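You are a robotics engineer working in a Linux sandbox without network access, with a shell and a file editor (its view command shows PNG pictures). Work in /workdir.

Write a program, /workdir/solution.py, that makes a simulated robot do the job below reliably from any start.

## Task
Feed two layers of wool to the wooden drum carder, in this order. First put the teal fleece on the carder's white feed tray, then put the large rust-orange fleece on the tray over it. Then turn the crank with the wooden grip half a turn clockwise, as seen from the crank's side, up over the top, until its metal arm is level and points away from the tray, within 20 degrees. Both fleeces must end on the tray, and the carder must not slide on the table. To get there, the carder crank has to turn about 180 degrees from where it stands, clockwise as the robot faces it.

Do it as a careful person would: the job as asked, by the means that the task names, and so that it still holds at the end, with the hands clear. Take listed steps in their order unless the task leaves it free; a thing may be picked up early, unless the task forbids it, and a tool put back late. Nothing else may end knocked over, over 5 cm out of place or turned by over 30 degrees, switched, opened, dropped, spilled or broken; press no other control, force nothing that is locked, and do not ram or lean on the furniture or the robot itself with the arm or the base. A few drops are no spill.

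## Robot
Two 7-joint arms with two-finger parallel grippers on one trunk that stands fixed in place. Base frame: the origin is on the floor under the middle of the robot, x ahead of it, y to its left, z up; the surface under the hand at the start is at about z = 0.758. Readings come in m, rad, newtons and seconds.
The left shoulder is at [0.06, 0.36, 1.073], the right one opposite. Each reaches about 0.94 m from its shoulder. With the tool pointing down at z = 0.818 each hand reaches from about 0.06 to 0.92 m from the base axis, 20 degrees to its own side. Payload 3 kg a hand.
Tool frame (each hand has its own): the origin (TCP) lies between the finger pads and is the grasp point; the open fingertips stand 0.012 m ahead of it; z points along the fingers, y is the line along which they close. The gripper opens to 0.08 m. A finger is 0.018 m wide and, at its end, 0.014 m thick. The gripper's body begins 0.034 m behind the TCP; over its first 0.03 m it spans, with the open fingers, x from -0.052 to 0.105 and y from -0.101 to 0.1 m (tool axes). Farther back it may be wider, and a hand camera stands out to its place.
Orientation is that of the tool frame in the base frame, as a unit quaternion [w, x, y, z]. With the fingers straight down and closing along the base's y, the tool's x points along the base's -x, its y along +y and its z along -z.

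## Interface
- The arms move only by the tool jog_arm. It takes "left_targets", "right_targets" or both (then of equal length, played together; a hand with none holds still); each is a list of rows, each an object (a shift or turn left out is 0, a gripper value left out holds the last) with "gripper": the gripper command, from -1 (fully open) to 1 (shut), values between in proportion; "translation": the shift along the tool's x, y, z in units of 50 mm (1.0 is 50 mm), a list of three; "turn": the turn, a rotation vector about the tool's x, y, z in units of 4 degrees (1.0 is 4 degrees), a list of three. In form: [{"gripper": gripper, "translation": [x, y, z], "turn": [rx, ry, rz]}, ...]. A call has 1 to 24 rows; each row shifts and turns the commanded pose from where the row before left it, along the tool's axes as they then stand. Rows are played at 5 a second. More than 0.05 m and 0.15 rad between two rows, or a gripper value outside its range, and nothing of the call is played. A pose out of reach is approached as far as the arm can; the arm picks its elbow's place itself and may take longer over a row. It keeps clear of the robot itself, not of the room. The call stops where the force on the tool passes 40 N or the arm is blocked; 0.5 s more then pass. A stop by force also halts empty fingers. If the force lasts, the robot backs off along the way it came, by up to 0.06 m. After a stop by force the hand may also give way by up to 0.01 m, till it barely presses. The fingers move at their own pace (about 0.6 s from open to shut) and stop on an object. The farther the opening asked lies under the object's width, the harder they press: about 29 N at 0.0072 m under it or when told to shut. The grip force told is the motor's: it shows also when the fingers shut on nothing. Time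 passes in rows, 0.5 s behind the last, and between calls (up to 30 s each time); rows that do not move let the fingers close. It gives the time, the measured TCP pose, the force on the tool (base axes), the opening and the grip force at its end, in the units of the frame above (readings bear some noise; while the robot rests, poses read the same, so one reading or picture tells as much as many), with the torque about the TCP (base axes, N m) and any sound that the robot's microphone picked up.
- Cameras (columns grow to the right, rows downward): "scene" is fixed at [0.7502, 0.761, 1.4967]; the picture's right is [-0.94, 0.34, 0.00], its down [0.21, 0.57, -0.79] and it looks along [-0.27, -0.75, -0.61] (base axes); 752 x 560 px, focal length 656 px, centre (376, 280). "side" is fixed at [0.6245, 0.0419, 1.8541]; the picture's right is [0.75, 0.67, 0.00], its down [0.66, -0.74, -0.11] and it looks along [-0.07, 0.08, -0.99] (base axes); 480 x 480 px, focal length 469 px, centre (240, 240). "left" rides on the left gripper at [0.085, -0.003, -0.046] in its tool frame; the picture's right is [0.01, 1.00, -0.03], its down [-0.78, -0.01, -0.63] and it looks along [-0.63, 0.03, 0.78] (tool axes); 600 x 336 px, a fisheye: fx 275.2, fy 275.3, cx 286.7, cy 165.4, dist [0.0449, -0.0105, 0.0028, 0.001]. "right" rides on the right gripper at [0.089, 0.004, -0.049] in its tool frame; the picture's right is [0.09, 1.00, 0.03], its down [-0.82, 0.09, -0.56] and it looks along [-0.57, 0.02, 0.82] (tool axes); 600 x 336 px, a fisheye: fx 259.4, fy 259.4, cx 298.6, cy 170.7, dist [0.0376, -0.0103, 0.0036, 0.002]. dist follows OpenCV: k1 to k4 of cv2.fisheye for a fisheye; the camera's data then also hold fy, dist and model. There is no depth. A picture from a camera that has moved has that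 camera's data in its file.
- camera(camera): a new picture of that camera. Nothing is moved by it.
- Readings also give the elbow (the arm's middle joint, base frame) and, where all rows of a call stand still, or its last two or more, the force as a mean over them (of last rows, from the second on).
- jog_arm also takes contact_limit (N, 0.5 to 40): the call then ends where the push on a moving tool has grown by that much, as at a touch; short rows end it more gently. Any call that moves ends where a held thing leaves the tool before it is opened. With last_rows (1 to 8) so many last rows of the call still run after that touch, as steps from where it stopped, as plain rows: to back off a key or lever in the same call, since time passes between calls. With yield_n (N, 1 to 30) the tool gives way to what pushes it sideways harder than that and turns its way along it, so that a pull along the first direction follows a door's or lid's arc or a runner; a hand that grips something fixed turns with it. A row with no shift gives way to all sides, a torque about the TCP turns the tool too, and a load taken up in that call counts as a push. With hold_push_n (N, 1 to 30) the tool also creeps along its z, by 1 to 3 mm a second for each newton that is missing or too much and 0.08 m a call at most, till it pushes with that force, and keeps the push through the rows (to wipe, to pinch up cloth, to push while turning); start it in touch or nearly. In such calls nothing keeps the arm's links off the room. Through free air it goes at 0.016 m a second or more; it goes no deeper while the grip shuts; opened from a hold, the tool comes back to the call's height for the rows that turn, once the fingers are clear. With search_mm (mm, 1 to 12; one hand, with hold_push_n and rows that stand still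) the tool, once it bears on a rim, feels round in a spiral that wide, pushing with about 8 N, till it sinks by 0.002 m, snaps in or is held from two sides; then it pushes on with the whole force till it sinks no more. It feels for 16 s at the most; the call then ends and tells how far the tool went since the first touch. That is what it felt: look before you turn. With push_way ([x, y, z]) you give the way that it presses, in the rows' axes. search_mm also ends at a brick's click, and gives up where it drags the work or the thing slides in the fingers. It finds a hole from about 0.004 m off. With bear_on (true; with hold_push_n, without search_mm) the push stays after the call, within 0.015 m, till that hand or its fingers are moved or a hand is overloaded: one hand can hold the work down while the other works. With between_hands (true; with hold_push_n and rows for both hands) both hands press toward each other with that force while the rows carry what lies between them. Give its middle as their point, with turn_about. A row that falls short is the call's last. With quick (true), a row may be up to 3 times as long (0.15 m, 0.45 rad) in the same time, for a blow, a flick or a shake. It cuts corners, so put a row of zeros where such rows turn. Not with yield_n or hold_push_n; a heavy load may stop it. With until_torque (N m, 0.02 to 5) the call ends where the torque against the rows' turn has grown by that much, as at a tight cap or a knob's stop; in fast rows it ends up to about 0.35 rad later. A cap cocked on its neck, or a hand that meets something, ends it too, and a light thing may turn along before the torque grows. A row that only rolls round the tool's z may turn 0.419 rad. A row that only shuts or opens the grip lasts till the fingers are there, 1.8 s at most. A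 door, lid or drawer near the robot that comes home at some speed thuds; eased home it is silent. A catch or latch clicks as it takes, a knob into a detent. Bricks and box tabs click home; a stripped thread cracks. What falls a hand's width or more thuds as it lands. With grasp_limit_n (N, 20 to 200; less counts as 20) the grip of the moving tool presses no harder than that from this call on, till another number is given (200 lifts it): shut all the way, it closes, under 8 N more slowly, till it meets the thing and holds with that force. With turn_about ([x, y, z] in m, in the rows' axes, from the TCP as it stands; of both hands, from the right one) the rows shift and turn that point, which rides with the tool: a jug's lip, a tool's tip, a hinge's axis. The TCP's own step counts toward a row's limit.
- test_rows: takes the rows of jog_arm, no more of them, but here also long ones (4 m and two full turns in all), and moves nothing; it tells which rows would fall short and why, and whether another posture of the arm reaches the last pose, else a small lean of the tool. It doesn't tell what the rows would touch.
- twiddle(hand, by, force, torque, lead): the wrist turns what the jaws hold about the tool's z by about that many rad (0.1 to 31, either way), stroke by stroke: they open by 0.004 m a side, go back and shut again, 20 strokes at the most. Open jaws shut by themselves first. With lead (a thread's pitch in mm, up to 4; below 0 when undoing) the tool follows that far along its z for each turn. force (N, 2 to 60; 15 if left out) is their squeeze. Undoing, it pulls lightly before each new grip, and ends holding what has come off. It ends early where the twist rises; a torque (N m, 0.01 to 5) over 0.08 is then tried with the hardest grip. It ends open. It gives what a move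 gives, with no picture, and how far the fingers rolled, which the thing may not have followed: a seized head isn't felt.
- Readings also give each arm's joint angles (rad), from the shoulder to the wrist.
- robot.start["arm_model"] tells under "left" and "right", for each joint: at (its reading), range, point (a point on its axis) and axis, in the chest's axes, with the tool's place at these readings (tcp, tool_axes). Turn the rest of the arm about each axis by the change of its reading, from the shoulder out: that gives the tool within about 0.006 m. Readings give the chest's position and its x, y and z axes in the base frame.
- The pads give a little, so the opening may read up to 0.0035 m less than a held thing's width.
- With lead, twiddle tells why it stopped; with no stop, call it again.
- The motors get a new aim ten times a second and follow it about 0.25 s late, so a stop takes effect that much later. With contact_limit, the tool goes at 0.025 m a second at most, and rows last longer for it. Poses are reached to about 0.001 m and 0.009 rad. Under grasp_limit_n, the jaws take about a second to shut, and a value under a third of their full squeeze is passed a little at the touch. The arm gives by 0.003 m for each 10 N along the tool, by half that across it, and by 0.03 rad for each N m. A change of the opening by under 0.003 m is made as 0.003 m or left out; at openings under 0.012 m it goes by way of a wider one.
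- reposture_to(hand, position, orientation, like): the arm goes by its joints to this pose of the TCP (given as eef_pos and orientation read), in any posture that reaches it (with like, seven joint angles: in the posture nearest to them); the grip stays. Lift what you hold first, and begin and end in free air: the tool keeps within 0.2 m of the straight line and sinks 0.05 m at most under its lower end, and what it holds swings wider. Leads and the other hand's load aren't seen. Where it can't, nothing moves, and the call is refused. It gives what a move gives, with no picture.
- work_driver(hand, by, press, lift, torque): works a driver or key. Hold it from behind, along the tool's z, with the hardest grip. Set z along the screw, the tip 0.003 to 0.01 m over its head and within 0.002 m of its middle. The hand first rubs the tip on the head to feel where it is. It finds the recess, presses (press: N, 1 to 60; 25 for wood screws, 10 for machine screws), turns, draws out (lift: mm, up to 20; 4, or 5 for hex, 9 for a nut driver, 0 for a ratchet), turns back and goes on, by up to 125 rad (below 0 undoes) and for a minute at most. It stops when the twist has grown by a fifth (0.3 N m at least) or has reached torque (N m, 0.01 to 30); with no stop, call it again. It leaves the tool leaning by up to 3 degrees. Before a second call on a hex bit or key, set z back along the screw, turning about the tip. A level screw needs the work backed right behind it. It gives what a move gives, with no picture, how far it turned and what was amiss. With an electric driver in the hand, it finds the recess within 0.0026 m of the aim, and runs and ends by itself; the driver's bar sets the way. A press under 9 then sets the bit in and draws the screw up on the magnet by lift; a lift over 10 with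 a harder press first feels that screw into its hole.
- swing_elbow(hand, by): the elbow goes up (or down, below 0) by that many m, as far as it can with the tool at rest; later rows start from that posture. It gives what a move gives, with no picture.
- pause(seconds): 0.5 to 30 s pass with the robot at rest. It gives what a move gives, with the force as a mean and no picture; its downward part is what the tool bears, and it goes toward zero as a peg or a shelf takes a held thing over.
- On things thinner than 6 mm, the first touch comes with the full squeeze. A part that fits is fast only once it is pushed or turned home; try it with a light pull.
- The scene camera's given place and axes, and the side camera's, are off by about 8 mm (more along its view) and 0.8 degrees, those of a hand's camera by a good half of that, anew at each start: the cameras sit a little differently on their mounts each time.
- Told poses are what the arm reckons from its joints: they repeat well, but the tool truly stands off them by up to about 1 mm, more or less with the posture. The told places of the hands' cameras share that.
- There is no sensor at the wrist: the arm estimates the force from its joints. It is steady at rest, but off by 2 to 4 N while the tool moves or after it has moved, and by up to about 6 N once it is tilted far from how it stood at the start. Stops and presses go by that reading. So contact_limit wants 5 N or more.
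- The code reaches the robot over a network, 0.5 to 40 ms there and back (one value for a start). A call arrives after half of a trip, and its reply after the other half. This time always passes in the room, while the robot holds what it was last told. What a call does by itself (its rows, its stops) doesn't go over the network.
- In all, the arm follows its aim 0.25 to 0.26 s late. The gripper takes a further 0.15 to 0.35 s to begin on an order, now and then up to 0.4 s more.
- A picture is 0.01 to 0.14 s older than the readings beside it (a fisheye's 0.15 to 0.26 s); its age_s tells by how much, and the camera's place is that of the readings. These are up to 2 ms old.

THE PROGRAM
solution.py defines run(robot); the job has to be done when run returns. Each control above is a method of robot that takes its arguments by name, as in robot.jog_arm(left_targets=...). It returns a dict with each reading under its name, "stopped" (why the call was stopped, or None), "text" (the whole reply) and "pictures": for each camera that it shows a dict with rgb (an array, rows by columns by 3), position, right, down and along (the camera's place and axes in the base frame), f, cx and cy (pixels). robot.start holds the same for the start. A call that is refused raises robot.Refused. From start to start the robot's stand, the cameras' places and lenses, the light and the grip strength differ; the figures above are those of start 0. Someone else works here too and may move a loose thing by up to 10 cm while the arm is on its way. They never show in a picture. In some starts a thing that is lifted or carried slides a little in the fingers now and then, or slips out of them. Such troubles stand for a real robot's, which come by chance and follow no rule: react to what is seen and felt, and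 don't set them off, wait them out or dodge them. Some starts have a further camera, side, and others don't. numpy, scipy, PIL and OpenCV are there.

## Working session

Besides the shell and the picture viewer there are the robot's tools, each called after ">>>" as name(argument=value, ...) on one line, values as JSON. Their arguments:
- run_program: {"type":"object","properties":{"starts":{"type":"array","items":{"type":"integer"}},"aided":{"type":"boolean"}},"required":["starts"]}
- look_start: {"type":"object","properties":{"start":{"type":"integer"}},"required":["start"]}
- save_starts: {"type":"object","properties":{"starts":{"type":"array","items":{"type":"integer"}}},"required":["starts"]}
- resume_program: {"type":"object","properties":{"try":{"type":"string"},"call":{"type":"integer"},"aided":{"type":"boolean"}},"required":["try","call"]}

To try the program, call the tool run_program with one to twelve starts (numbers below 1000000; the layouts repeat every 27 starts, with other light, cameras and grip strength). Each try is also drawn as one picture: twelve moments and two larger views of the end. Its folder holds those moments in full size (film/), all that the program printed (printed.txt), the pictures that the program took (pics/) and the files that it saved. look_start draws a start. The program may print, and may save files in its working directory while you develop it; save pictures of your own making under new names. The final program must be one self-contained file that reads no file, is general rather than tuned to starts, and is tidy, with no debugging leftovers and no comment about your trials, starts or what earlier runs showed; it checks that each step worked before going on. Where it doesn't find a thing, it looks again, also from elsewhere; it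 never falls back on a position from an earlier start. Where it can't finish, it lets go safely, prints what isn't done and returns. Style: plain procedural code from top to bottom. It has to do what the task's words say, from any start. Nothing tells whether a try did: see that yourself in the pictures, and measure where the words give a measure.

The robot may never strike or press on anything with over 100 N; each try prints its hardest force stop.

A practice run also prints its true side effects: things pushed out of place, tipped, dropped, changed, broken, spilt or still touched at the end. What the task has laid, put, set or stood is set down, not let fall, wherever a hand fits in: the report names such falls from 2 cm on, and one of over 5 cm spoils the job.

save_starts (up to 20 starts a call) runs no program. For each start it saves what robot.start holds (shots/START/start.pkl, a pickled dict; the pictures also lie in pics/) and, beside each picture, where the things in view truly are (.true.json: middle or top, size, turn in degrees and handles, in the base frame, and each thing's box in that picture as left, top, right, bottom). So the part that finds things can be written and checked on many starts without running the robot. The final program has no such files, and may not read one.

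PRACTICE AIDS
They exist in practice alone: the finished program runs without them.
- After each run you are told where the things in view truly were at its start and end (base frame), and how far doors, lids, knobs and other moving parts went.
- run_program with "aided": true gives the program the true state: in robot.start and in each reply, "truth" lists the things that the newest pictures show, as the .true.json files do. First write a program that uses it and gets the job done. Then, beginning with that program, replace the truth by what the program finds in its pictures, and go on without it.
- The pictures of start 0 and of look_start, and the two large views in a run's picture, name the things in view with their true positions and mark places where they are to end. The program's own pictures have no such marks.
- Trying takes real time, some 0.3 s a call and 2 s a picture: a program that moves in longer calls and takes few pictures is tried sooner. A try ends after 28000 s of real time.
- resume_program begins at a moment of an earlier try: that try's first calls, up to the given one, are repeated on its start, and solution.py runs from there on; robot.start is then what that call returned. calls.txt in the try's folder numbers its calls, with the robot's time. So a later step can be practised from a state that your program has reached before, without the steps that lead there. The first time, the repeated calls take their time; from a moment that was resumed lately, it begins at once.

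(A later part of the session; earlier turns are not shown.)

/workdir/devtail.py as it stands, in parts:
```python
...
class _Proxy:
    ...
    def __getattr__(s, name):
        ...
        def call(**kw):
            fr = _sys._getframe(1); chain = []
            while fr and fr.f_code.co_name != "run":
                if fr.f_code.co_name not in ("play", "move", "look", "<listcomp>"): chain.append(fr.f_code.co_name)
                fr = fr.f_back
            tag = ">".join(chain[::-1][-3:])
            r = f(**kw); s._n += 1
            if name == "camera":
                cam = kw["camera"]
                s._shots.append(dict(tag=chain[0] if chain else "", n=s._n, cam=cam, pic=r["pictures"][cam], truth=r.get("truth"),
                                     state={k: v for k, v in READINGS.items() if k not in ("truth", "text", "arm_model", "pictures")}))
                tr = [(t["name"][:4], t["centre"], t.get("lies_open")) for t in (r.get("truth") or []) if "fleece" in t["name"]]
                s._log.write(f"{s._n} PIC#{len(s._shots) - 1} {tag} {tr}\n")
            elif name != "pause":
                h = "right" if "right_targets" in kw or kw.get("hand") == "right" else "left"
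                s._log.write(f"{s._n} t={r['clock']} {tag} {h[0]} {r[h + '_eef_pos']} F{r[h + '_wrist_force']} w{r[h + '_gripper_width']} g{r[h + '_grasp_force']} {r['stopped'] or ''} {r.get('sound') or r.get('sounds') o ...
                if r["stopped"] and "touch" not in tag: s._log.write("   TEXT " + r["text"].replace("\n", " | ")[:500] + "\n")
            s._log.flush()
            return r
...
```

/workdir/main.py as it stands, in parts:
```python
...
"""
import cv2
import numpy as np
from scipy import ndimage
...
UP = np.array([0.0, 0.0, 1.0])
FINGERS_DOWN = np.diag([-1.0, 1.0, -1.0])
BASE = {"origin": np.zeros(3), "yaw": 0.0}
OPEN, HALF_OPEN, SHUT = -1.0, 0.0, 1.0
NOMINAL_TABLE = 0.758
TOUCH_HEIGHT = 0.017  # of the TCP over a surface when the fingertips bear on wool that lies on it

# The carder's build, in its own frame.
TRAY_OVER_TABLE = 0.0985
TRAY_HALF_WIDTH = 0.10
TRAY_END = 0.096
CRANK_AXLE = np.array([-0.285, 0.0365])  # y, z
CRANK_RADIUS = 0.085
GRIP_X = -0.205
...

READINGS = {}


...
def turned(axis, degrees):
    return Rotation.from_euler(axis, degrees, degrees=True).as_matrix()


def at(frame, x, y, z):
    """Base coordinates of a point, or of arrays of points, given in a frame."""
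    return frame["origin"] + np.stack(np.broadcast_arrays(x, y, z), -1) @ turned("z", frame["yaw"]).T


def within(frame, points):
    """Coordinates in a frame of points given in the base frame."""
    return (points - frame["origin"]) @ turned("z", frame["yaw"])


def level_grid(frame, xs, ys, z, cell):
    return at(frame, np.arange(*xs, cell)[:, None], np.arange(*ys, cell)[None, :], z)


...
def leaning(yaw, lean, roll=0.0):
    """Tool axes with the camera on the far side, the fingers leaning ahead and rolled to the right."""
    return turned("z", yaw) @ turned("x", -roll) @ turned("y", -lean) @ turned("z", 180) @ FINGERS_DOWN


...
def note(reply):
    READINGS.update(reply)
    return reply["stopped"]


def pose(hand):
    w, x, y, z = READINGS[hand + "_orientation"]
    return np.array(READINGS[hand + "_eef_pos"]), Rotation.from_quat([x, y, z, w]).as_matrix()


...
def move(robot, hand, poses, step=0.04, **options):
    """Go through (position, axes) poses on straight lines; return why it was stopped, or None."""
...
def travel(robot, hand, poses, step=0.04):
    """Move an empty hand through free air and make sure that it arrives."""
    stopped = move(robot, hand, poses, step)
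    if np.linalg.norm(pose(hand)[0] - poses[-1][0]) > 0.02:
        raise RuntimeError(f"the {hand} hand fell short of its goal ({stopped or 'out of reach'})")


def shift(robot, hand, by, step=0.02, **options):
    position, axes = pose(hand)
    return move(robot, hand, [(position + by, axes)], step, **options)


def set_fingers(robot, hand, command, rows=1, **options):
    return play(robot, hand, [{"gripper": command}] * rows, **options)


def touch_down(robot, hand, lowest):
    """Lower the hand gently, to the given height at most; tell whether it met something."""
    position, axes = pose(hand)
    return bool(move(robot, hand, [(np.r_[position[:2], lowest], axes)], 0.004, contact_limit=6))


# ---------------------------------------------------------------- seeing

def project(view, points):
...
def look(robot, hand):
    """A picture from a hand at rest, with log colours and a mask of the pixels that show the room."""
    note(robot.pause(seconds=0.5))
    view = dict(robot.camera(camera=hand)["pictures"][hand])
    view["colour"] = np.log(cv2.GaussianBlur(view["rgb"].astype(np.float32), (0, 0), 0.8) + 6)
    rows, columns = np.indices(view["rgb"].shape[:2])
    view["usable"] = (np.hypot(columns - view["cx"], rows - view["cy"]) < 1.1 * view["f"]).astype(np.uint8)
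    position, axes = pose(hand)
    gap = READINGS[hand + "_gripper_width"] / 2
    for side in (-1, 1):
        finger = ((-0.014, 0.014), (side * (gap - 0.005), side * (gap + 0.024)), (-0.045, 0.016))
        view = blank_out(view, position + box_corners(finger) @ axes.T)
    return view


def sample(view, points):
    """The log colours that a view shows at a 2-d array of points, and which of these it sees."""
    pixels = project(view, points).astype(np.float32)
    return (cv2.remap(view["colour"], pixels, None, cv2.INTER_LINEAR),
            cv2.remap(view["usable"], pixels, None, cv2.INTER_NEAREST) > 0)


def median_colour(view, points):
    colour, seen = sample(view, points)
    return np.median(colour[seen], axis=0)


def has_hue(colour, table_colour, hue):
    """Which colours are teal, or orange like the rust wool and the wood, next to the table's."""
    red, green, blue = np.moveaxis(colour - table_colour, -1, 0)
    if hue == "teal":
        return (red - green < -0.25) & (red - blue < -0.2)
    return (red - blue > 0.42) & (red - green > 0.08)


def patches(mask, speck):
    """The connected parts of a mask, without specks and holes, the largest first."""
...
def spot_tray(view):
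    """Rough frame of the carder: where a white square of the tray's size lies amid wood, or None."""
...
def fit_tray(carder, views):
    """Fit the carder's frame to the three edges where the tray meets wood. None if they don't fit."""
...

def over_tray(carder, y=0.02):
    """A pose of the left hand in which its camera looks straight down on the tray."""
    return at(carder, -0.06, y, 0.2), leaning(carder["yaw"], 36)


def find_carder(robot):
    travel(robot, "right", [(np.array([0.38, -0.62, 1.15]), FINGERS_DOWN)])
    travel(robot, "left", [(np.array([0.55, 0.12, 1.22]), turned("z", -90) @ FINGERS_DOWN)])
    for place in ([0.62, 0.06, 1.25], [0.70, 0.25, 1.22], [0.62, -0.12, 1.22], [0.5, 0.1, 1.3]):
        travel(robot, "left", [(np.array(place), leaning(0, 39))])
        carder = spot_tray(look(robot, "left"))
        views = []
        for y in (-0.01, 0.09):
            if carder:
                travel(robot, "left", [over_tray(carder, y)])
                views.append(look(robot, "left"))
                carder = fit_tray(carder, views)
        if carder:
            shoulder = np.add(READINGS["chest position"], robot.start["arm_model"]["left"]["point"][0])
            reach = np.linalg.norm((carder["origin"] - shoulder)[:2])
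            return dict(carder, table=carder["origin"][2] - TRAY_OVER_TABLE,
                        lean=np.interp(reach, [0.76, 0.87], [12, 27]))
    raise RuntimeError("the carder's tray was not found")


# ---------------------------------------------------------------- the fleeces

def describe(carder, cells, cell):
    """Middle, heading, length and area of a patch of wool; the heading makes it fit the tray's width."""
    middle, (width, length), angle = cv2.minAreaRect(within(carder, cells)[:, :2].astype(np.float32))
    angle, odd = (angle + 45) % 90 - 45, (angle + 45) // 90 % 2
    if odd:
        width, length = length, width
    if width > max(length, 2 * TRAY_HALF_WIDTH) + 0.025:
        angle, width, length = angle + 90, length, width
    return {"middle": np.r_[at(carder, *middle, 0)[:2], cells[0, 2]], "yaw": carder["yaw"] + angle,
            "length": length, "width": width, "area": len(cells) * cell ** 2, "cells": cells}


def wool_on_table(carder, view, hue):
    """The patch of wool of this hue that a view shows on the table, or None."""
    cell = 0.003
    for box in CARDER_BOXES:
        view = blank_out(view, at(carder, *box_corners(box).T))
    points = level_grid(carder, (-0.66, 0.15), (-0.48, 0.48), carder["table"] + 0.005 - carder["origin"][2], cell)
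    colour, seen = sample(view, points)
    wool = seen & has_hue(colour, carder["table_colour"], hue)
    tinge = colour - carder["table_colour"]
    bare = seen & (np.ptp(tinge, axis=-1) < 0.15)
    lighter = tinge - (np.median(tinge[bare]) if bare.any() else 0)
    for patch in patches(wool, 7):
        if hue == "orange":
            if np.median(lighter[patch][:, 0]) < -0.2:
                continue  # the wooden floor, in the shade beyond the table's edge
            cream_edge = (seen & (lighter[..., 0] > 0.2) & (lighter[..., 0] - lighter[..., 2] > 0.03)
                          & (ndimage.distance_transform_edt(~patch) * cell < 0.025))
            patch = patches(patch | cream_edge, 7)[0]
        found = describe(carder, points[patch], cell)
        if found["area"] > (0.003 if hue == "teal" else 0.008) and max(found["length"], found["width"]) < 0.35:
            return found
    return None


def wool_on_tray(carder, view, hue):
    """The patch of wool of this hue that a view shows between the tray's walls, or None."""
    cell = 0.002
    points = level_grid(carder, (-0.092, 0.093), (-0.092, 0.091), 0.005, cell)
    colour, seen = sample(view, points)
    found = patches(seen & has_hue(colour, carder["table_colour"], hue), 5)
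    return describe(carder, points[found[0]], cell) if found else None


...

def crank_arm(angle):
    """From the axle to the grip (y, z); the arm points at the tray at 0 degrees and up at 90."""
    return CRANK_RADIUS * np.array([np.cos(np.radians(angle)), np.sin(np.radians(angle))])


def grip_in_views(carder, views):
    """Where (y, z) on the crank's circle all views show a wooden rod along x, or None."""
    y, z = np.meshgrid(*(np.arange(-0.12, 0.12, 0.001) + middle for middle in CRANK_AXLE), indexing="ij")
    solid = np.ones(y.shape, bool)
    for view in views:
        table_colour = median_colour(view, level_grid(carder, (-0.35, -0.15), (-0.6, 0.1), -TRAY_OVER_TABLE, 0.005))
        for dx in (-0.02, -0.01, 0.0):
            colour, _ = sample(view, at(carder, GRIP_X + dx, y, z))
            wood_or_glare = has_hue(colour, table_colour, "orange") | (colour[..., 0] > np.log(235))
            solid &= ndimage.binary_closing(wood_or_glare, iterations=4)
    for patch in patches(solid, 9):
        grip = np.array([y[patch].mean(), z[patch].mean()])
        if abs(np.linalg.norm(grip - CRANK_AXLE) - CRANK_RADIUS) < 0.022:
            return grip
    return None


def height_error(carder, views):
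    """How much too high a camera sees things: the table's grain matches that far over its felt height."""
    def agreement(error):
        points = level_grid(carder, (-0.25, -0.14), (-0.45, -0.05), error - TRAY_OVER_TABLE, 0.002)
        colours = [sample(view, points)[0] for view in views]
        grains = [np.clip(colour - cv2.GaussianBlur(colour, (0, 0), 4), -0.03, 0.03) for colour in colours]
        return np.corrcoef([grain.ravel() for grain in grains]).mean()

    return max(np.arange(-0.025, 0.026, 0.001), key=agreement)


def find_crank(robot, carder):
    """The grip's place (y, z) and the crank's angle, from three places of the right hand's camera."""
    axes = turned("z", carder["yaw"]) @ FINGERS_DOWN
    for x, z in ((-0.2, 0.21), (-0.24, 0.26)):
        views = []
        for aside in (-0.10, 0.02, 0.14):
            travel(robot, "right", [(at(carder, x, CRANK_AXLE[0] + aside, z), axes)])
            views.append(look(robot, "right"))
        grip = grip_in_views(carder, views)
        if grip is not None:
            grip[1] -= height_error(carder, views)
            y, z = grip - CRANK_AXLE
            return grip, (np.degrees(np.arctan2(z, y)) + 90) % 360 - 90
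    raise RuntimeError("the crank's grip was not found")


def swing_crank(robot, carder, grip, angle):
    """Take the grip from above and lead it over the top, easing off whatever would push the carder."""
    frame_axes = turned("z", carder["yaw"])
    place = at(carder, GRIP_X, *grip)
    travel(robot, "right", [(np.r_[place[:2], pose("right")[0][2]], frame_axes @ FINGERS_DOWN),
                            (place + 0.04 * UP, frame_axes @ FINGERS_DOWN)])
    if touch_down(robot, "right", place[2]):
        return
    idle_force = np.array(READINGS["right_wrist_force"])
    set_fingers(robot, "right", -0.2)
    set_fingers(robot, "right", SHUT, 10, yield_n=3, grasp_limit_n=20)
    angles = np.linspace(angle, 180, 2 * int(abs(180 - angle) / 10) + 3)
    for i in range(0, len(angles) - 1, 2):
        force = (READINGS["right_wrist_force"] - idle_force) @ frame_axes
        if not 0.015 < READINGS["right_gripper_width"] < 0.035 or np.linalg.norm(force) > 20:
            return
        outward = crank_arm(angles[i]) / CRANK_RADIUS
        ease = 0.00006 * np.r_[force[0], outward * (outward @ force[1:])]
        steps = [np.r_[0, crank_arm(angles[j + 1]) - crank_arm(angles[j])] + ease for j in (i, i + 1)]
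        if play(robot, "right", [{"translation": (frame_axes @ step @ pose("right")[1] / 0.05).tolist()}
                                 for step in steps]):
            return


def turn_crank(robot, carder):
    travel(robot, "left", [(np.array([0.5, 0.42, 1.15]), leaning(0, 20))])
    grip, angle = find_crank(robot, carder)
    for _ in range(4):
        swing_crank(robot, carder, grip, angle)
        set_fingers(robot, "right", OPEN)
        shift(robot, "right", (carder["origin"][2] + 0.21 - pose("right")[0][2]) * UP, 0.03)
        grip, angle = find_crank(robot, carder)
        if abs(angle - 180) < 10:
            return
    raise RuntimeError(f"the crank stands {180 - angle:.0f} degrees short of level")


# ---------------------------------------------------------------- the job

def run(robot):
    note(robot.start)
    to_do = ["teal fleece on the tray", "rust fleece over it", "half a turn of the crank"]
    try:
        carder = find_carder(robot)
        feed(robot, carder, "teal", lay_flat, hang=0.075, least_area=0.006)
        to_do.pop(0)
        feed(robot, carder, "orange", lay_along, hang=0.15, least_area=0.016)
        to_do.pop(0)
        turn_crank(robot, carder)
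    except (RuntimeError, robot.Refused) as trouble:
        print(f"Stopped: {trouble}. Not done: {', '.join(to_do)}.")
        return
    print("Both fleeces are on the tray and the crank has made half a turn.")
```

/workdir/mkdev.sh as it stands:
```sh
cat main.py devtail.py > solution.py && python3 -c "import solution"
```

```bash
cd /workdir && cp main.py main_v1.py && python3 - <<'E'
s=open('main.py').read()
head=s[:s.index('def over_tray')]
head=head.replace('''OPEN, HALF_OPEN, SHUT = -1.0, 0.0, 1.0
NOMINAL_TABLE = 0.758
TOUCH_HEIGHT = 0.017  # of the TCP over a surface when the fingertips bear on wool that lies on it
''','''OPEN, AJAR, SHUT = -1.0, 0.2, 1.0
FINGERTIP = 0.014  # height of the TCP over a surface that the open fingers touch
NOMINAL_TABLE = 0.758
''')
head=head.replace("TRAY_END = 0.096","TRAY_END = 0.0985\nCLEAR_OF_ROLLER = 0.022  # least y at which the gripper's body passes the small roller")
head=head.replace('''READINGS = {}
''','''# How far each fleece may hang below the fingers, and how much of the tray it has to cover (m2).
TEAL = {"name": "teal", "hue": "teal", "hang": 0.09, "cover": 0.006}
RUST = {"name": "rust", "hue": "orange", "hang": 0.16, "cover": 0.014}

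READINGS = {}
CAMERA_AHEAD = {"left": 0.0, "right": 0.0}  # how far a camera truly sits ahead of its told place
''')
head=head.replace('''    view["colour"] = np.log(''','''    view["position"] = view["position"] + CAMERA_AHEAD[hand] * np.array(view["along"])
    view["colour"] = np.log(''')
head=head.replace('''# ---------------------------------------------------------------- seeing
''','''def park(robot, hand):
    if hand == "left":
        travel(robot, hand, [(np.array([0.55, 0.45, 1.15]), leaning(0, 10))])
    else:
        travel(robot, hand, [(np.array([0.38, -0.62, 1.15]), FINGERS_DOWN)])


def reach_to(robot, point):
    """Level distance from the left shoulder to a point."""
    shoulder = np.add(READINGS["chest position"], robot.start["arm_model"]["left"]["point"][0])
    return np.linalg.norm((point - shoulder)[:2])


# ---------------------------------------------------------------- seeing
''')
describe=s[s.index('def describe'):s.index('def wool_on_tray')]
describe=describe.replace('carder["table"] + 0.005 - carder["origin"][2]','0.005 - TRAY_OVER_TABLE')
crank_arm=s[s.index('def crank_arm'):s.index('def grip_in_views')]
herr=s[s.index('def height_error'):s.index('def find_crank')]
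swing=s[s.index('def swing_crank'):s.index('def turn_crank')]
body='''def over_tray(carder, y=0.02):
    """A pose of the left hand in which its camera sees the whole tray."""
    return at(carder, -0.02, y, 0.2), leaning(carder["yaw"], max(carder["lean"] + 3, 26))


def feel_tray(robot, carder):
    """Touch the tray to learn its true height, and with it how the left camera sits on its mount."""
    travel(robot, "left", [(at(carder, 0, 0.03, 0.05), leaning(carder["yaw"], carder["lean"]))])
    if not touch_down(robot, "left", carder["origin"][2] - 0.02):
        raise RuntimeError("no tray was felt where one was seen")
    too_high = carder["origin"][2] - (pose("left")[0][2] - FINGERTIP)
    CAMERA_AHEAD["left"] += too_high
    shift(robot, "left", 0.15 * UP, 0.03)
    return dict(carder, origin=carder["origin"] - too_high * UP)


def find_carder(robot):
    park(robot, "right")
    travel(robot, "left", [(np.array([0.55, 0.12, 1.22]), turned("z", -90) @ FINGERS_DOWN)])
    for place in ([0.62, 0.06, 1.25], [0.70, 0.25, 1.22], [0.62, -0.12, 1.22], [0.5, 0.1, 1.3]):
        travel(robot, "left", [(np.array(place), leaning(0, 39))])
        carder = spot_tray(look(robot, "left"))
        views = []
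        for y in (0.09, -0.01):
            if carder:
                carder["lean"] = np.interp(reach_to(robot, carder["origin"]), [0.785, 0.88], [6, 33])
                travel(robot, "left", [over_tray(carder, y)])
                views.append(look(robot, "left"))
                carder = fit_tray(carder, views)
        if carder:
            return feel_tray(robot, carder)
    raise RuntimeError("the carder's tray was not found")


# ---------------------------------------------------------------- finding the fleeces

'''+describe+'''def wool_on_tray(robot, carder, hue):
    """Look at the tray; the patch of wool of this hue between its walls, or None."""
    cell = 0.002
    travel(robot, "left", [over_tray(carder)])
    points = level_grid(carder, (-0.092, 0.093), (-0.09, 0.091), 0.005, cell)
    colour, seen = sample(look(robot, "left"), points)
    found = patches(seen & has_hue(colour, carder["table_colour"], hue), 7)
    if found and found[0].sum() * cell ** 2 > 0.0015:
        return describe(carder, points[found[0]], cell)
    return None


def lies_well(carder, fleece, wool):
    """Whether a patch on the tray is large and central enough to be the whole fleece."""
    if not wool or wool["area"] < fleece["cover"]:
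        return False
    x, y, _ = within(carder, wool["cells"].mean(0))
    return abs(x) < 0.025 and abs(y) < 0.035


def search_table(robot, carder, fleece):
    for x, y in ((-0.32, 0.0), (-0.25, 0.25), (-0.25, -0.2), (-0.05, 0.25), (-0.18, 0.0)):
        travel(robot, "left", [(at(carder, x, y, 0.28), leaning(carder["yaw"], 20))])
        found = wool_on_table(carder, look(robot, "left"), fleece["hue"])
        if found:
            return found
    raise RuntimeError(f"the {fleece['name']} fleece was not found")


# ---------------------------------------------------------------- handling the fleeces

def pinch_pose(robot, carder, wool):
    """Where and how to pinch a fleece on the table. A long one is taken nearer to its outer end."""
    place = wool["middle"] + turned("z", wool["yaw"])[:, 1] * np.clip((wool["length"] - 0.195) / 2, 0.003, 0.04)
    x, y, z = within(carder, place)
    obstacle = -0.25 if y < -0.07 else -0.13  # x of the crank's grip, or of the carder's side
    if x > obstacle - 0.115:
        return at(carder, min(x, obstacle - 0.075), y, z), leaning(carder["yaw"], 35)
    return place, leaning(wool["yaw"], np.interp(reach_to(robot, place), [0.25, 0.43], [-15, 7]))


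def come_down_on(robot, carder, fleece):
    """Bring the open fingers close over a fleece on the table, following it if it is moved."""
    wool = search_table(robot, carder, fleece)
    for attempt in range(5):
        lean = np.interp(reach_to(robot, wool["middle"]), [0.25, 0.45], [2, 15])
        travel(robot, "left", [(wool["middle"] + [0.05, 0, 0.25], leaning(carder["yaw"], lean))])
        before, wool = wool, wool_on_table(carder, look(robot, "left"), fleece["hue"])
        if not wool:
            return None
        if np.linalg.norm(wool["middle"] - before["middle"]) > 0.025:
            continue
        place, axes = pinch_pose(robot, carder, wool)
        travel(robot, "left", [(place + 0.17 * UP, axes), (place + 0.05 * UP, axes)])
        view = look(robot, "left")
        close = wool_on_table(carder, view, fleece["hue"])
        expected = wool["cells"][sample(view, wool["cells"][None])[1][0]]
        if close and np.linalg.norm(close["cells"].mean(0) - expected.mean(0)) < 0.015 + 0.005 * attempt:
            return wool
        shift(robot, "left", 0.12 * UP, 0.04)
    return None


def holds_wool():
    return 0.0012 < READINGS["left_gripper_width"] < 0.025


def pinch_up(robot, surface):
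    """Set the open fingertips on the wool and gather a fold of it; tell whether they hold one."""
    if not touch_down(robot, "left", surface) or pose("left")[0][2] > surface + FINGERTIP + 0.02:
        return False
    set_fingers(robot, "left", SHUT, 6, hold_push_n=5, push_way=(-UP @ pose("left")[1]).tolist())
    return holds_wool()


def carry(robot, carder, stations, step, **options):
    """Take the wool through (x, y, z, roll) stations in the carder's frame; tell whether it came along."""
    poses = [(at(carder, x, y, z), leaning(carder["yaw"], carder["lean"], roll)) for x, y, z, roll in stations]
    move(robot, "left", poses, step, **options)
    return holds_wool() and np.linalg.norm(pose("left")[0] - poses[-1][0]) < 0.02


def lay_flat(robot, carder):
    """Set a short fleece down till the fingertips feel the tray, and spread it by opening them."""
    if not carry(robot, carder, [(0, CLEAR_OF_ROLLER, 0.06, 0)], 0.015):
        return False
    if not touch_down(robot, "left", carder["origin"][2]) or not holds_wool():
        return False
    shift(robot, "left", 0.003 * UP)
    set_fingers(robot, "left", OPEN)
    return True


def lay_along(robot, carder):
    """Set a long fleece's hanging end down before the roller and pay it out toward the open end."""
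    laid = (carry(robot, carder, [(0, -0.045, 0.16, 15)], 0.02)
            and carry(robot, carder, [(0, -0.043, 0.138, 15), (0, 0.005, 0.095, 10), (0, 0.036, 0.06, 5)], 0.008)
            and carry(robot, carder, [(0, 0.046, 0.033, 0)], 0.005, contact_limit=7))
    if laid:
        set_fingers(robot, "left", AJAR)
    return laid


def bring_from_table(robot, carder, fleece):
    """Take a fleece from the table, over the side wall and onto the tray; tell whether it was set down."""
    wool = come_down_on(robot, carder, fleece)
    if not wool or not pinch_up(robot, carder["origin"][2] - TRAY_OVER_TABLE):
        return False
    height = fleece["hang"] + 0.06
    if shift(robot, "left", (height + 0.03) * UP, 0.03) or not holds_wool():
        return False
    if not carry(robot, carder, [(-0.25, CLEAR_OF_ROLLER, height, 0), (0, CLEAR_OF_ROLLER, height, 8)], 0.03):
        return False
    return lay_along(robot, carder) if wool["length"] > 0.21 else lay_flat(robot, carder)


def centre_on_tray(robot, carder, wool):
    """Take up wool that lies on the tray and set it down nearer to the middle; tell whether that worked."""
    offset = within(carder, wool["cells"].mean(0))[:2]
    pinch = np.clip(offset, [-0.04, CLEAR_OF_ROLLER], [0.04, 0.04])
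    goal = np.clip(pinch - 1.3 * offset, [-0.04, -0.03], [0.04, 0.07])
    axes = leaning(carder["yaw"], max(carder["lean"], 15))
    travel(robot, "left", [(at(carder, *pinch, 0.12), axes), (at(carder, *pinch, 0.06), axes)])
    laid = (pinch_up(robot, carder["origin"][2])
            and carry(robot, carder, [(*pinch, 0.07, 0), (*goal, 0.07, 15)], 0.015)
            and carry(robot, carder, [(*goal, 0.03, 15)], 0.005, contact_limit=7))
    if laid:
        set_fingers(robot, "left", AJAR)
    return laid


def let_go(robot, hand):
    """Set down any wool that a hand still holds, and raise the hand open above the carder."""
    if hand == "right":
        set_fingers(robot, hand, OPEN)
    elif holds_wool():
        touch_down(robot, hand, NOMINAL_TABLE)
        set_fingers(robot, hand, AJAR)
    shift(robot, hand, max(NOMINAL_TABLE + 0.29 - pose(hand)[0][2], 0) * UP)
    set_fingers(robot, hand, OPEN)


def feed(robot, carder, fleece):
    """Put a fleece on the tray and see that it lies there. One that fell or lies askew is taken again."""
    on_tray = None
    for _ in range(8):
        laid = centre_on_tray(robot, carder, on_tray) if on_tray else bring_from_table(robot, carder, fleece)
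        let_go(robot, "left")
        on_tray = wool_on_tray(robot, carder, fleece["hue"])
        if laid and lies_well(carder, fleece, on_tray):
            return
    if not lies_well(carder, fleece, on_tray):
        raise RuntimeError(f"the {fleece['name']} fleece could not be laid on the tray")


# ---------------------------------------------------------------- the crank

'''+crank_arm+'''def grip_in_views(carder, views):
    """Where (y, z) on the crank's circle all views show a wooden rod along x, or None."""
    cell = 0.001
    y, z = np.meshgrid(*(np.arange(-0.13, 0.13, cell) + middle for middle in CRANK_AXLE), indexing="ij")
    solid = np.ones(y.shape, bool)
    for view in views:
        table_colour = median_colour(view, level_grid(carder, (-0.35, -0.15), (-0.6, 0.1), -TRAY_OVER_TABLE, 0.005))
        for x in (GRIP_X - 0.015, GRIP_X):
            colour, _ = sample(view, at(carder, x, y, z))
            wood_or_glare = has_hue(colour, table_colour, "orange") | (colour[..., 0] > np.log(235))
            solid &= ndimage.binary_closing(wood_or_glare, iterations=6)
    for patch in patches(solid, 9):
        grip = np.array([y[patch].mean(), z[patch].mean()])
        on_circle = abs(np.linalg.norm(grip - CRANK_AXLE) - CRANK_RADIUS) < 0.025
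        if on_circle and 0.0003 < patch.sum() * cell ** 2 < 0.002:
            return grip
    return None


'''+herr+'''def find_crank(robot, carder):
    """The grip's place (y, z) and the crank's angle, from three views that have the table behind it."""
    axes = turned("z", carder["yaw"]) @ turned("y", 8) @ FINGERS_DOWN
    for x, z, spread in ((-0.168, 0.21, 0.12), (-0.18, 0.25, 0.11), (-0.16, 0.18, 0.09)):
        views = []
        for aside in (-spread, 0, spread):
            travel(robot, "right", [(at(carder, x, CRANK_AXLE[0] + aside, z), axes)])
            views.append(look(robot, "right"))
        grip = grip_in_views(carder, views)
        if grip is not None:
            grip[1] -= height_error(carder, views)
            y, z = grip - CRANK_AXLE
            return grip, (np.degrees(np.arctan2(z, y)) + 90) % 360 - 90
    raise RuntimeError("the crank's grip was not found")


'''+swing+'''def turn_crank(robot, carder):
    park(robot, "left")
    grip, angle = find_crank(robot, carder)
    for _ in range(4):
        swing_crank(robot, carder, grip, angle)
        let_go(robot, "right")
        grip, angle = find_crank(robot, carder)
        if abs(angle - 180) < 10:
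            park(robot, "right")
            return
    raise RuntimeError(f"the crank stands {abs(180 - angle):.0f} degrees from its goal")


# ---------------------------------------------------------------- the job

def run(robot):
    note(robot.start)
    CAMERA_AHEAD["left"] = 0.0
    to_do = ["teal fleece on the tray", "rust fleece over it", "half a turn of the crank", "wool still in place"]
    try:
        carder = find_carder(robot)
        for fleece in (TEAL, RUST):
            feed(robot, carder, fleece)
            to_do.pop(0)
        turn_crank(robot, carder)
        to_do.pop(0)
        if not lies_well(carder, RUST, wool_on_tray(robot, carder, RUST["hue"])):
            raise RuntimeError("the wool has left the middle of the tray")
        park(robot, "left")
        print("Both fleeces are on the tray and the crank has made half a turn.")
    except (RuntimeError, robot.Refused) as trouble:
        for hand in ("left", "right"):
            with suppress(robot.Refused):
                let_go(robot, hand)
        print(f"Stopped: {trouble}. Not done: {', '.join(to_do)}.")
'''
head=head.replace("import cv2\n","from contextlib import suppress\n\nimport cv2\n")
open('main.py','w').write(head+body)
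E
sed -i "s/{r.get('sound') or r.get('sounds') or ''}/q{np.round(r[h + '_joint angles'], 1).tolist()}/; s/{r\['stopped'\] or ''}/{(r['stopped'] or '')[:18]}/" devtail.py
sh mkdev.sh; python3 -m pyflakes main.py 2>&1 | head
```

```text
python3.13: No module named pyflakes
```

>>> run_program(starts=[64,67,81,71,70,61], aided=true)

```text
start 64: the program ran to its end; ended at 157 s after 108 calls; force stops 0; side effects: none; picture: runs/011_start64/film.png
truly, at the start (base frame, m): teal wool fleece middle [0.46, -0.095, 0.758], its own corners [[0.391, -0.021, 0.758], [0.404, -0.18, 0.758], [0.529, -0.17, 0.758], [0.516, -0.01, 0.758]], 100% lying open; carder feed tray top [0.858, 0.044, 0.853], turned -89.0 degrees; rust and gold wool fleece middle [0.457, 0.175, 0.758], its own corners [[0.362, 0.303, 0.758], [0.365, 0.045, 0.758], [0.551, 0.047, 0.758], [0.548, 0.305, 0.758]], 100% lying open; carder crank middle [0.722, -0.216, 0.89], turned to -130.0 degrees (shut 0.0, open 360.0); wooden crank grip middle [0.664, -0.158, 0.89], turned to -0.0 degrees (shut 0.0, open 360.0)
truly, at the end (base frame, m): teal wool fleece middle [0.857, 0.062, 0.856], its own corners [[0.783, 0.13, 0.856], [0.809, -0.027, 0.856], [0.932, -0.007, 0.856], [0.906, 0.151, 0.857]], 100% lying open; carder feed tray top [0.858, 0.044, 0.853], turned -89.0 degrees; rust and gold wool fleece middle [0.868, 0.071, 0.87], its own corners [[0.792, 0.049, 0.861], [0.79, -0.041, 0.856], [0.956, -0.015, 0.893], [0.956, 0.098, 0.88]], 66% lying open; carder crank middle [0.722, -0.268, 0.889], turned to 51.7 degrees (shut 0.0, open 360.0)
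truly, parts that move: carder crank turns from 0 (shut) to 360 (open) degrees: -130 at the start, -130 to 51.7 on the way, 51.7 at the end; wooden crank grip turns from 0 (shut) to 360 (open) degrees: -0 at the start, -179.8 to 1.1 on the way, -179.6 at the end; small carding roller turns from 0 (shut) to 360 (open) degrees: 34.9 at the start, -13.9 to 34.9 on the way, -13.9 at the end; carding drum turns from 0 (shut) to 360 (open) degrees: -130 at the start, -130 to 51.7 on the way, 51.7 at the end; idler pulley turns from 0 (shut) to 360 (open) degrees: 124.7 at the start, -49.6 to 124.7 on the way, -49.6 at the end
Both fleeces are on the tray and the crank has made half a turn.
clock 156.7 calls 108 pics 18

start 67: the program ran to its end; ended at 158 s after 108 calls; force stops 0; side effects: none; picture: runs/011_start67/film.png
truly, at the start (base frame, m): teal wool fleece middle [0.358, -0.053, 0.755], its own corners [[0.286, 0.018, 0.755], [0.307, -0.141, 0.755], [0.431, -0.124, 0.755], [0.41, 0.034, 0.755]], 100% lying open; carder feed tray top [0.75, 0.105, 0.851], turned -87.0 degrees; rust and gold wool fleece middle [0.342, 0.216, 0.755], its own corners [[0.242, 0.34, 0.755], [0.257, 0.082, 0.755], [0.443, 0.093, 0.755], [0.428, 0.351, 0.755]], 100% lying open; carder crank middle [0.626, -0.162, 0.887], turned to -130.0 degrees (shut 0.0, open 360.0); wooden crank grip middle [0.565, -0.106, 0.887], turned to -0.0 degrees (shut 0.0, open 360.0); carding drum middle [0.767, -0.178, 0.887], turned to -130.0 degrees (shut 0.0, open 360.0); small carding roller middle [0.799, -0.022, 0.898], turned to 34.9 degrees (shut 0.0, open 360.0); drum carder middle [0.768, -0.039, 0.87], turned -87.0 degrees; idler pulley middle [0.912, -0.265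, 0.887], turned to 124.7 degrees (shut 0.0, open 360.0); white packing brush middle [0.706, -0.411, 0.779], turned -15.0 degrees
truly, at the end (base frame, m): teal wool fleece middle [0.75, 0.122, 0.854], its own corners [[0.671, 0.185, 0.854], [0.708, 0.03, 0.853], [0.829, 0.059, 0.854], [0.792, 0.213, 0.854]], 100% lying open; carder feed tray top [0.75, 0.105, 0.851], turned -87.0 degrees; rust and gold wool fleece middle [0.753, 0.124, 0.866], its own corners [[0.673, 0.088, 0.855], [0.675, 0.019, 0.853], [0.85, 0.045, 0.875], [0.846, 0.129, 0.864]], 63% lying open; carder crank middle [0.629, -0.213, 0.887], turned to 51.0 degrees (shut 0.0, open 360.0); plum wool fleece middle [0.759, 0.452, 0.755], its own corners [[0.699, 0.533, 0.755], [0.694, 0.373, 0.755], [0.819, 0.37, 0.755], [0.824, 0.53, 0.755]], 100% lying open
truly, parts that move: carder crank turns from 0 (shut) to 360 (open) degrees: -130 at the start, -130 to 51 on the way, 51 at the end; wooden crank grip turns from 0 (shut) to 360 (open) degrees: -0 at the start, -178.8 to 1.7 on the way, -178.8 at the end; carding drum turns from 0 (shut) to 360 (open) degrees: -130 at the start, -130 to 51 on the way, 51 at the end; small carding roller turns from 0 (shut) to 360 (open) degrees: 34.9 at the start, -13.7 to 34.9 on the way, -13.7 at the end; idler pulley turns from 0 (shut) to 360 (open) degrees: 124.7 at the start, -49 to 124.7 on the way, -49 at the end
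Both fleeces are on the tray and the crank has made half a turn.
clock 158.3 calls 108 pics 18

start 81: the program ran to its end; ended at 159 s after 108 calls; force stops 0; side effects: none; picture: runs/011_start81/film.png
truly, at the start (base frame, m): teal wool fleece middle [0.438, 0.047, 0.761], its own corners [[0.363, 0.115, 0.761], [0.391, -0.043, 0.761], [0.514, -0.02, 0.761], [0.486, 0.137, 0.761]], 100% lying open; carder feed tray top [0.821, 0.225, 0.856], turned -84.0 degrees; rust and gold wool fleece middle [0.409, 0.316, 0.761], its own corners [[0.303, 0.434, 0.761], [0.331, 0.177, 0.761], [0.516, 0.198, 0.761], [0.488, 0.454, 0.761]], 100% lying open; carder crank middle [0.711, -0.048, 0.893], turned to -130.0 degrees (shut 0.0, open 360.0); wooden crank grip middle [0.648, 0.005, 0.893], turned to -0.0 degrees (shut 0.0, open 360.0); carding drum middle [0.853, -0.057, 0.892], turned to -130.0 degrees (shut 0.0, open 360.0)
truly, at the end (base frame, m): teal wool fleece middle [0.818, 0.232, 0.86], its own corners [[0.739, 0.295, 0.859], [0.777, 0.14, 0.859], [0.898, 0.169, 0.859], [0.86, 0.324, 0.86]], 100% lying open; carder feed tray top [0.822, 0.225, 0.856], turned -84.0 degrees; rust and gold wool fleece middle [0.821, 0.249, 0.873], its own corners [[0.733, 0.225, 0.862], [0.742, 0.143, 0.859], [0.925, 0.169, 0.86], [0.915, 0.252, 0.859]], 63% lying open; carder crank middle [0.716, -0.099, 0.893], turned to 50.5 degrees (shut 0.0, open 360.0)
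truly, parts that move: carder crank turns from 0 (shut) to 360 (open) degrees: -130 at the start, -130 to 50.5 on the way, 50.5 at the end; wooden crank grip turns from 0 (shut) to 360 (open) degrees: -0 at the start, -173.6 to 6.6 on the way, -173.6 at the end; carding drum turns from 0 (shut) to 360 (open) degrees: -130 at the start, -130 to 50.5 on the way, 50.5 at the end; small carding roller turns from 0 (shut) to 360 (open) degrees: 34.9 at the start, -13.6 to 34.9 on the way, -13.6 at the end; belt tension pulley turns from 0 (shut) to 360 (open) degrees: 185.2 at the start, -72 to 185.2 on the way, -72 at the end; idler pulley turns from 0 (shut) to 360 (open) degrees: 124.7 at the start, -48.5 to 124.7 on the way, -48.5 at the end
Both fleeces are on the tray and the crank has made half a turn.
clock 158.8 calls 108 pics 18

start 71: the program ran to its end; ended at 162 s after 108 calls; force stops 0; side effects: none; picture: runs/011_start71/film.png
truly, at the start (base frame, m): teal wool fleece middle [0.397, -0.013, 0.762], its own corners [[0.322, 0.055, 0.762], [0.349, -0.102, 0.762], [0.472, -0.081, 0.762], [0.445, 0.077, 0.762]], 100% lying open; carder feed tray top [0.782, 0.162, 0.858], turned -84.0 degrees; rust and gold wool fleece middle [0.37, 0.256, 0.762], its own corners [[0.265, 0.375, 0.762], [0.291, 0.118, 0.762], [0.476, 0.137, 0.762], [0.45, 0.393, 0.762]], 100% lying open; carder crank middle [0.669, -0.11, 0.895], turned to -130.0 degrees (shut 0.0, open 360.0); wooden crank grip middle [0.606, -0.057, 0.895], turned to -0.0 degrees (shut 0.0, open 360.0); carding drum middle [0.811, -0.121, 0.894], turned to -130.0 degrees (shut 0.0, open 360.0); small carding roller middle [0.836, 0.037, 0.905], turned to 34.9 degrees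 (shut 0.0, open 360.0); drum carder middle [0.806, 0.018, 0.877], turned -84.0 degrees; idler pulley middle [0.959, -0.201, 0.895], turned to 124.7 degrees (shut 0.0, open 360.0)
truly, at the end (base frame, m): teal wool fleece middle [0.776, 0.178, 0.861], its own corners [[0.699, 0.244, 0.861], [0.729, 0.088, 0.861], [0.852, 0.111, 0.861], [0.821, 0.268, 0.861]], 100% lying open; carder feed tray top [0.782, 0.162, 0.858], turned -84.0 degrees; rust and gold wool fleece middle [0.789, 0.19, 0.879], its own corners [[0.703, 0.181, 0.866], [0.713, 0.082, 0.863], [0.883, 0.128, 0.861], [0.839, 0.246, 0.862]], 61% lying open; carder crank middle [0.674, -0.162, 0.895], turned to 50.0 degrees (shut 0.0, open 360.0)
truly, parts that move: carder crank turns from 0 (shut) to 360 (open) degrees: -130 at the start, -130 to 50.1 on the way, 50 at the end; wooden crank grip turns from 0 (shut) to 360 (open) degrees: -0 at the start, -179.7 to -0 on the way, -179.6 at the end; carding drum turns from 0 (shut) to 360 (open) degrees: -130 at the start, -130 to 50.1 on the way, 50 at the end; small carding roller turns from 0 (shut) to 360 (open) degrees: 34.9 at the start, -13.4 to 34.9 on the way, -13.4 at the end; idler pulley turns from 0 (shut) to 360 (open) degrees: 124.7 at the start, -48.1 to 124.7 on the way, -47.9 at the end
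Both fleeces are on the tray and the crank has made half a turn.
clock 162.3 calls 108 pics 18

start 70: the program ran to its end; ended at 155 s after 108 calls; force stops 0; side effects: none; picture: runs/011_start70/film.png
truly, at the start (base frame, m): teal wool fleece middle [0.403, -0.126, 0.772], its own corners [[0.332, -0.053, 0.772], [0.349, -0.212, 0.772], [0.473, -0.199, 0.772], [0.457, -0.04, 0.772]], 100% lying open; carder feed tray top [0.798, 0.022, 0.868], turned -88.0 degrees; rust and gold wool fleece middle [0.394, 0.144, 0.772], its own corners [[0.297, 0.27, 0.772], [0.305, 0.012, 0.772], [0.491, 0.018, 0.772], [0.482, 0.276, 0.772]], 100% lying open; carder crank middle [0.667, -0.242, 0.905], turned to -130.0 degrees (shut 0.0, open 360.0); wooden crank grip middle [0.608, -0.184, 0.905], turned to -0.0 degrees (shut 0.0, open 360.0); carding drum middle [0.808, -0.262, 0.904], turned to -130.0 degrees (shut 0.0, open 360.0); small carding roller middle [0.844, -0.106, 0.915], turned to 34.9 degrees (shut 0.0, open 360.0); drum carder middle [0.813, -0.123, 0.887], turned -88.0 degrees
truly, at the end (base frame, m): teal wool fleece middle [0.793, 0.038, 0.871], its own corners [[0.729, 0.115, 0.871], [0.734, -0.044, 0.871], [0.857, -0.04, 0.871], [0.853, 0.119, 0.871]], 100% lying open; carder feed tray top [0.798, 0.022, 0.868], turned -88.0 degrees; rust and gold wool fleece middle [0.8, 0.036, 0.884], its own corners [[0.721, 0.001, 0.875], [0.715, -0.063, 0.871], [0.898, -0.043, 0.873], [0.895, 0.04, 0.871]], 62% lying open; carder crank middle [0.669, -0.294, 0.904], turned to 50.9 degrees (shut 0.0, open 360.0); wooden crank grip middle [0.614, -0.355, 0.903], turned to -174.6 degrees (shut 0.0, open 360.0)
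truly, parts that move: carder crank turns from 0 (shut) to 360 (open) degrees: -130 at the start, -131.2 to 50.9 on the way, 50.9 at the end; wooden crank grip turns from 0 (shut) to 360 (open) degrees: -0 at the start, -174.7 to 7.1 on the way, -174.6 at the end; carding drum turns from 0 (shut) to 360 (open) degrees: -130 at the start, -131.2 to 50.9 on the way, 50.9 at the end; small carding roller turns from 0 (shut) to 360 (open) degrees: 34.9 at the start, -13.7 to 35.2 on the way, -13.7 at the end; idler pulley turns from 0 (shut) to 360 (open) degrees: 124.7 at the start, -48.8 to 125.8 on the way, -48.8 at the end
Both fleeces are on the tray and the crank has made half a turn.
clock 154.7 calls 108 pics 18

start 61: the program ran to its end; ended at 152 s after 107 calls; force stops 0; side effects: none; picture: runs/011_start61/film.png
truly, at the start (base frame, m): teal wool fleece middle [0.358, -0.209, 0.768], its own corners [[0.297, -0.127, 0.768], [0.293, -0.287, 0.768], [0.418, -0.29, 0.768], [0.422, -0.13, 0.768]], 100% lying open; carder feed tray top [0.769, -0.112, 0.864], turned -95.0 degrees; rust and gold wool fleece middle [0.383, 0.06, 0.768], its own corners [[0.303, 0.197, 0.768], [0.278, -0.06, 0.768], [0.464, -0.077, 0.768], [0.488, 0.18, 0.768]], 100% lying open; carder crank middle [0.605, -0.357, 0.9], turned to -130.0 degrees (shut 0.0, open 360.0); wooden crank grip middle [0.554, -0.293, 0.9], turned to -0.0 degrees (shut 0.0, open 360.0); carding drum middle [0.743, -0.395, 0.9], turned to -130.0 degrees (shut 0.0, open 360.0)
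truly, at the end (base frame, m): teal wool fleece middle [0.77, -0.088, 0.867], its own corners [[0.735, 0.006, 0.867], [0.687, -0.146, 0.866], [0.805, -0.183, 0.866], [0.853, -0.031, 0.866]], 100% lying open; carder feed tray top [0.769, -0.112, 0.864], turned -95.0 degrees; rust and gold wool fleece middle [0.788, -0.092, 0.88], its own corners [[0.707, -0.113, 0.872], [0.716, -0.198, 0.866], [0.862, -0.162, 0.909], [0.87, -0.083, 0.866]], 56% lying open; carder crank middle [0.6, -0.408, 0.9], turned to 50.5 degrees (shut 0.0, open 360.0); wooden crank grip middle [0.538, -0.462, 0.9], turned to -179.8 degrees (shut 0.0, open 360.0); doffer pin middle [0.599, -0.794, 0.774], turned -1.0 degrees
truly, parts that move: carder crank turns from 0 (shut) to 360 (open) degrees: -130 at the start, -130 to 50.6 on the way, 50.5 at the end; wooden crank grip turns from 0 (shut) to 360 (open) degrees: -0 at the start, -180 to 0.3 on the way, -179.8 at the end; carding drum turns from 0 (shut) to 360 (open) degrees: -130 at the start, -130 to 50.6 on the way, 50.5 at the end; small carding roller turns from 0 (shut) to 360 (open) degrees: 34.9 at the start, -13.6 to 34.9 on the way, -13.5 at the end; belt tension pulley turns from 0 (shut) to 360 (open) degrees: 185.2 at the start, -72 to 185.2 on the way, -71.9 at the end; idler pulley turns from 0 (shut) to 360 (open) degrees: 124.7 at the start, -48.5 to 124.7 on the way, -48.4 at the end
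Both fleeces are on the tray and the crank has made half a turn.
clock 152.1 calls 107 pics 18
```

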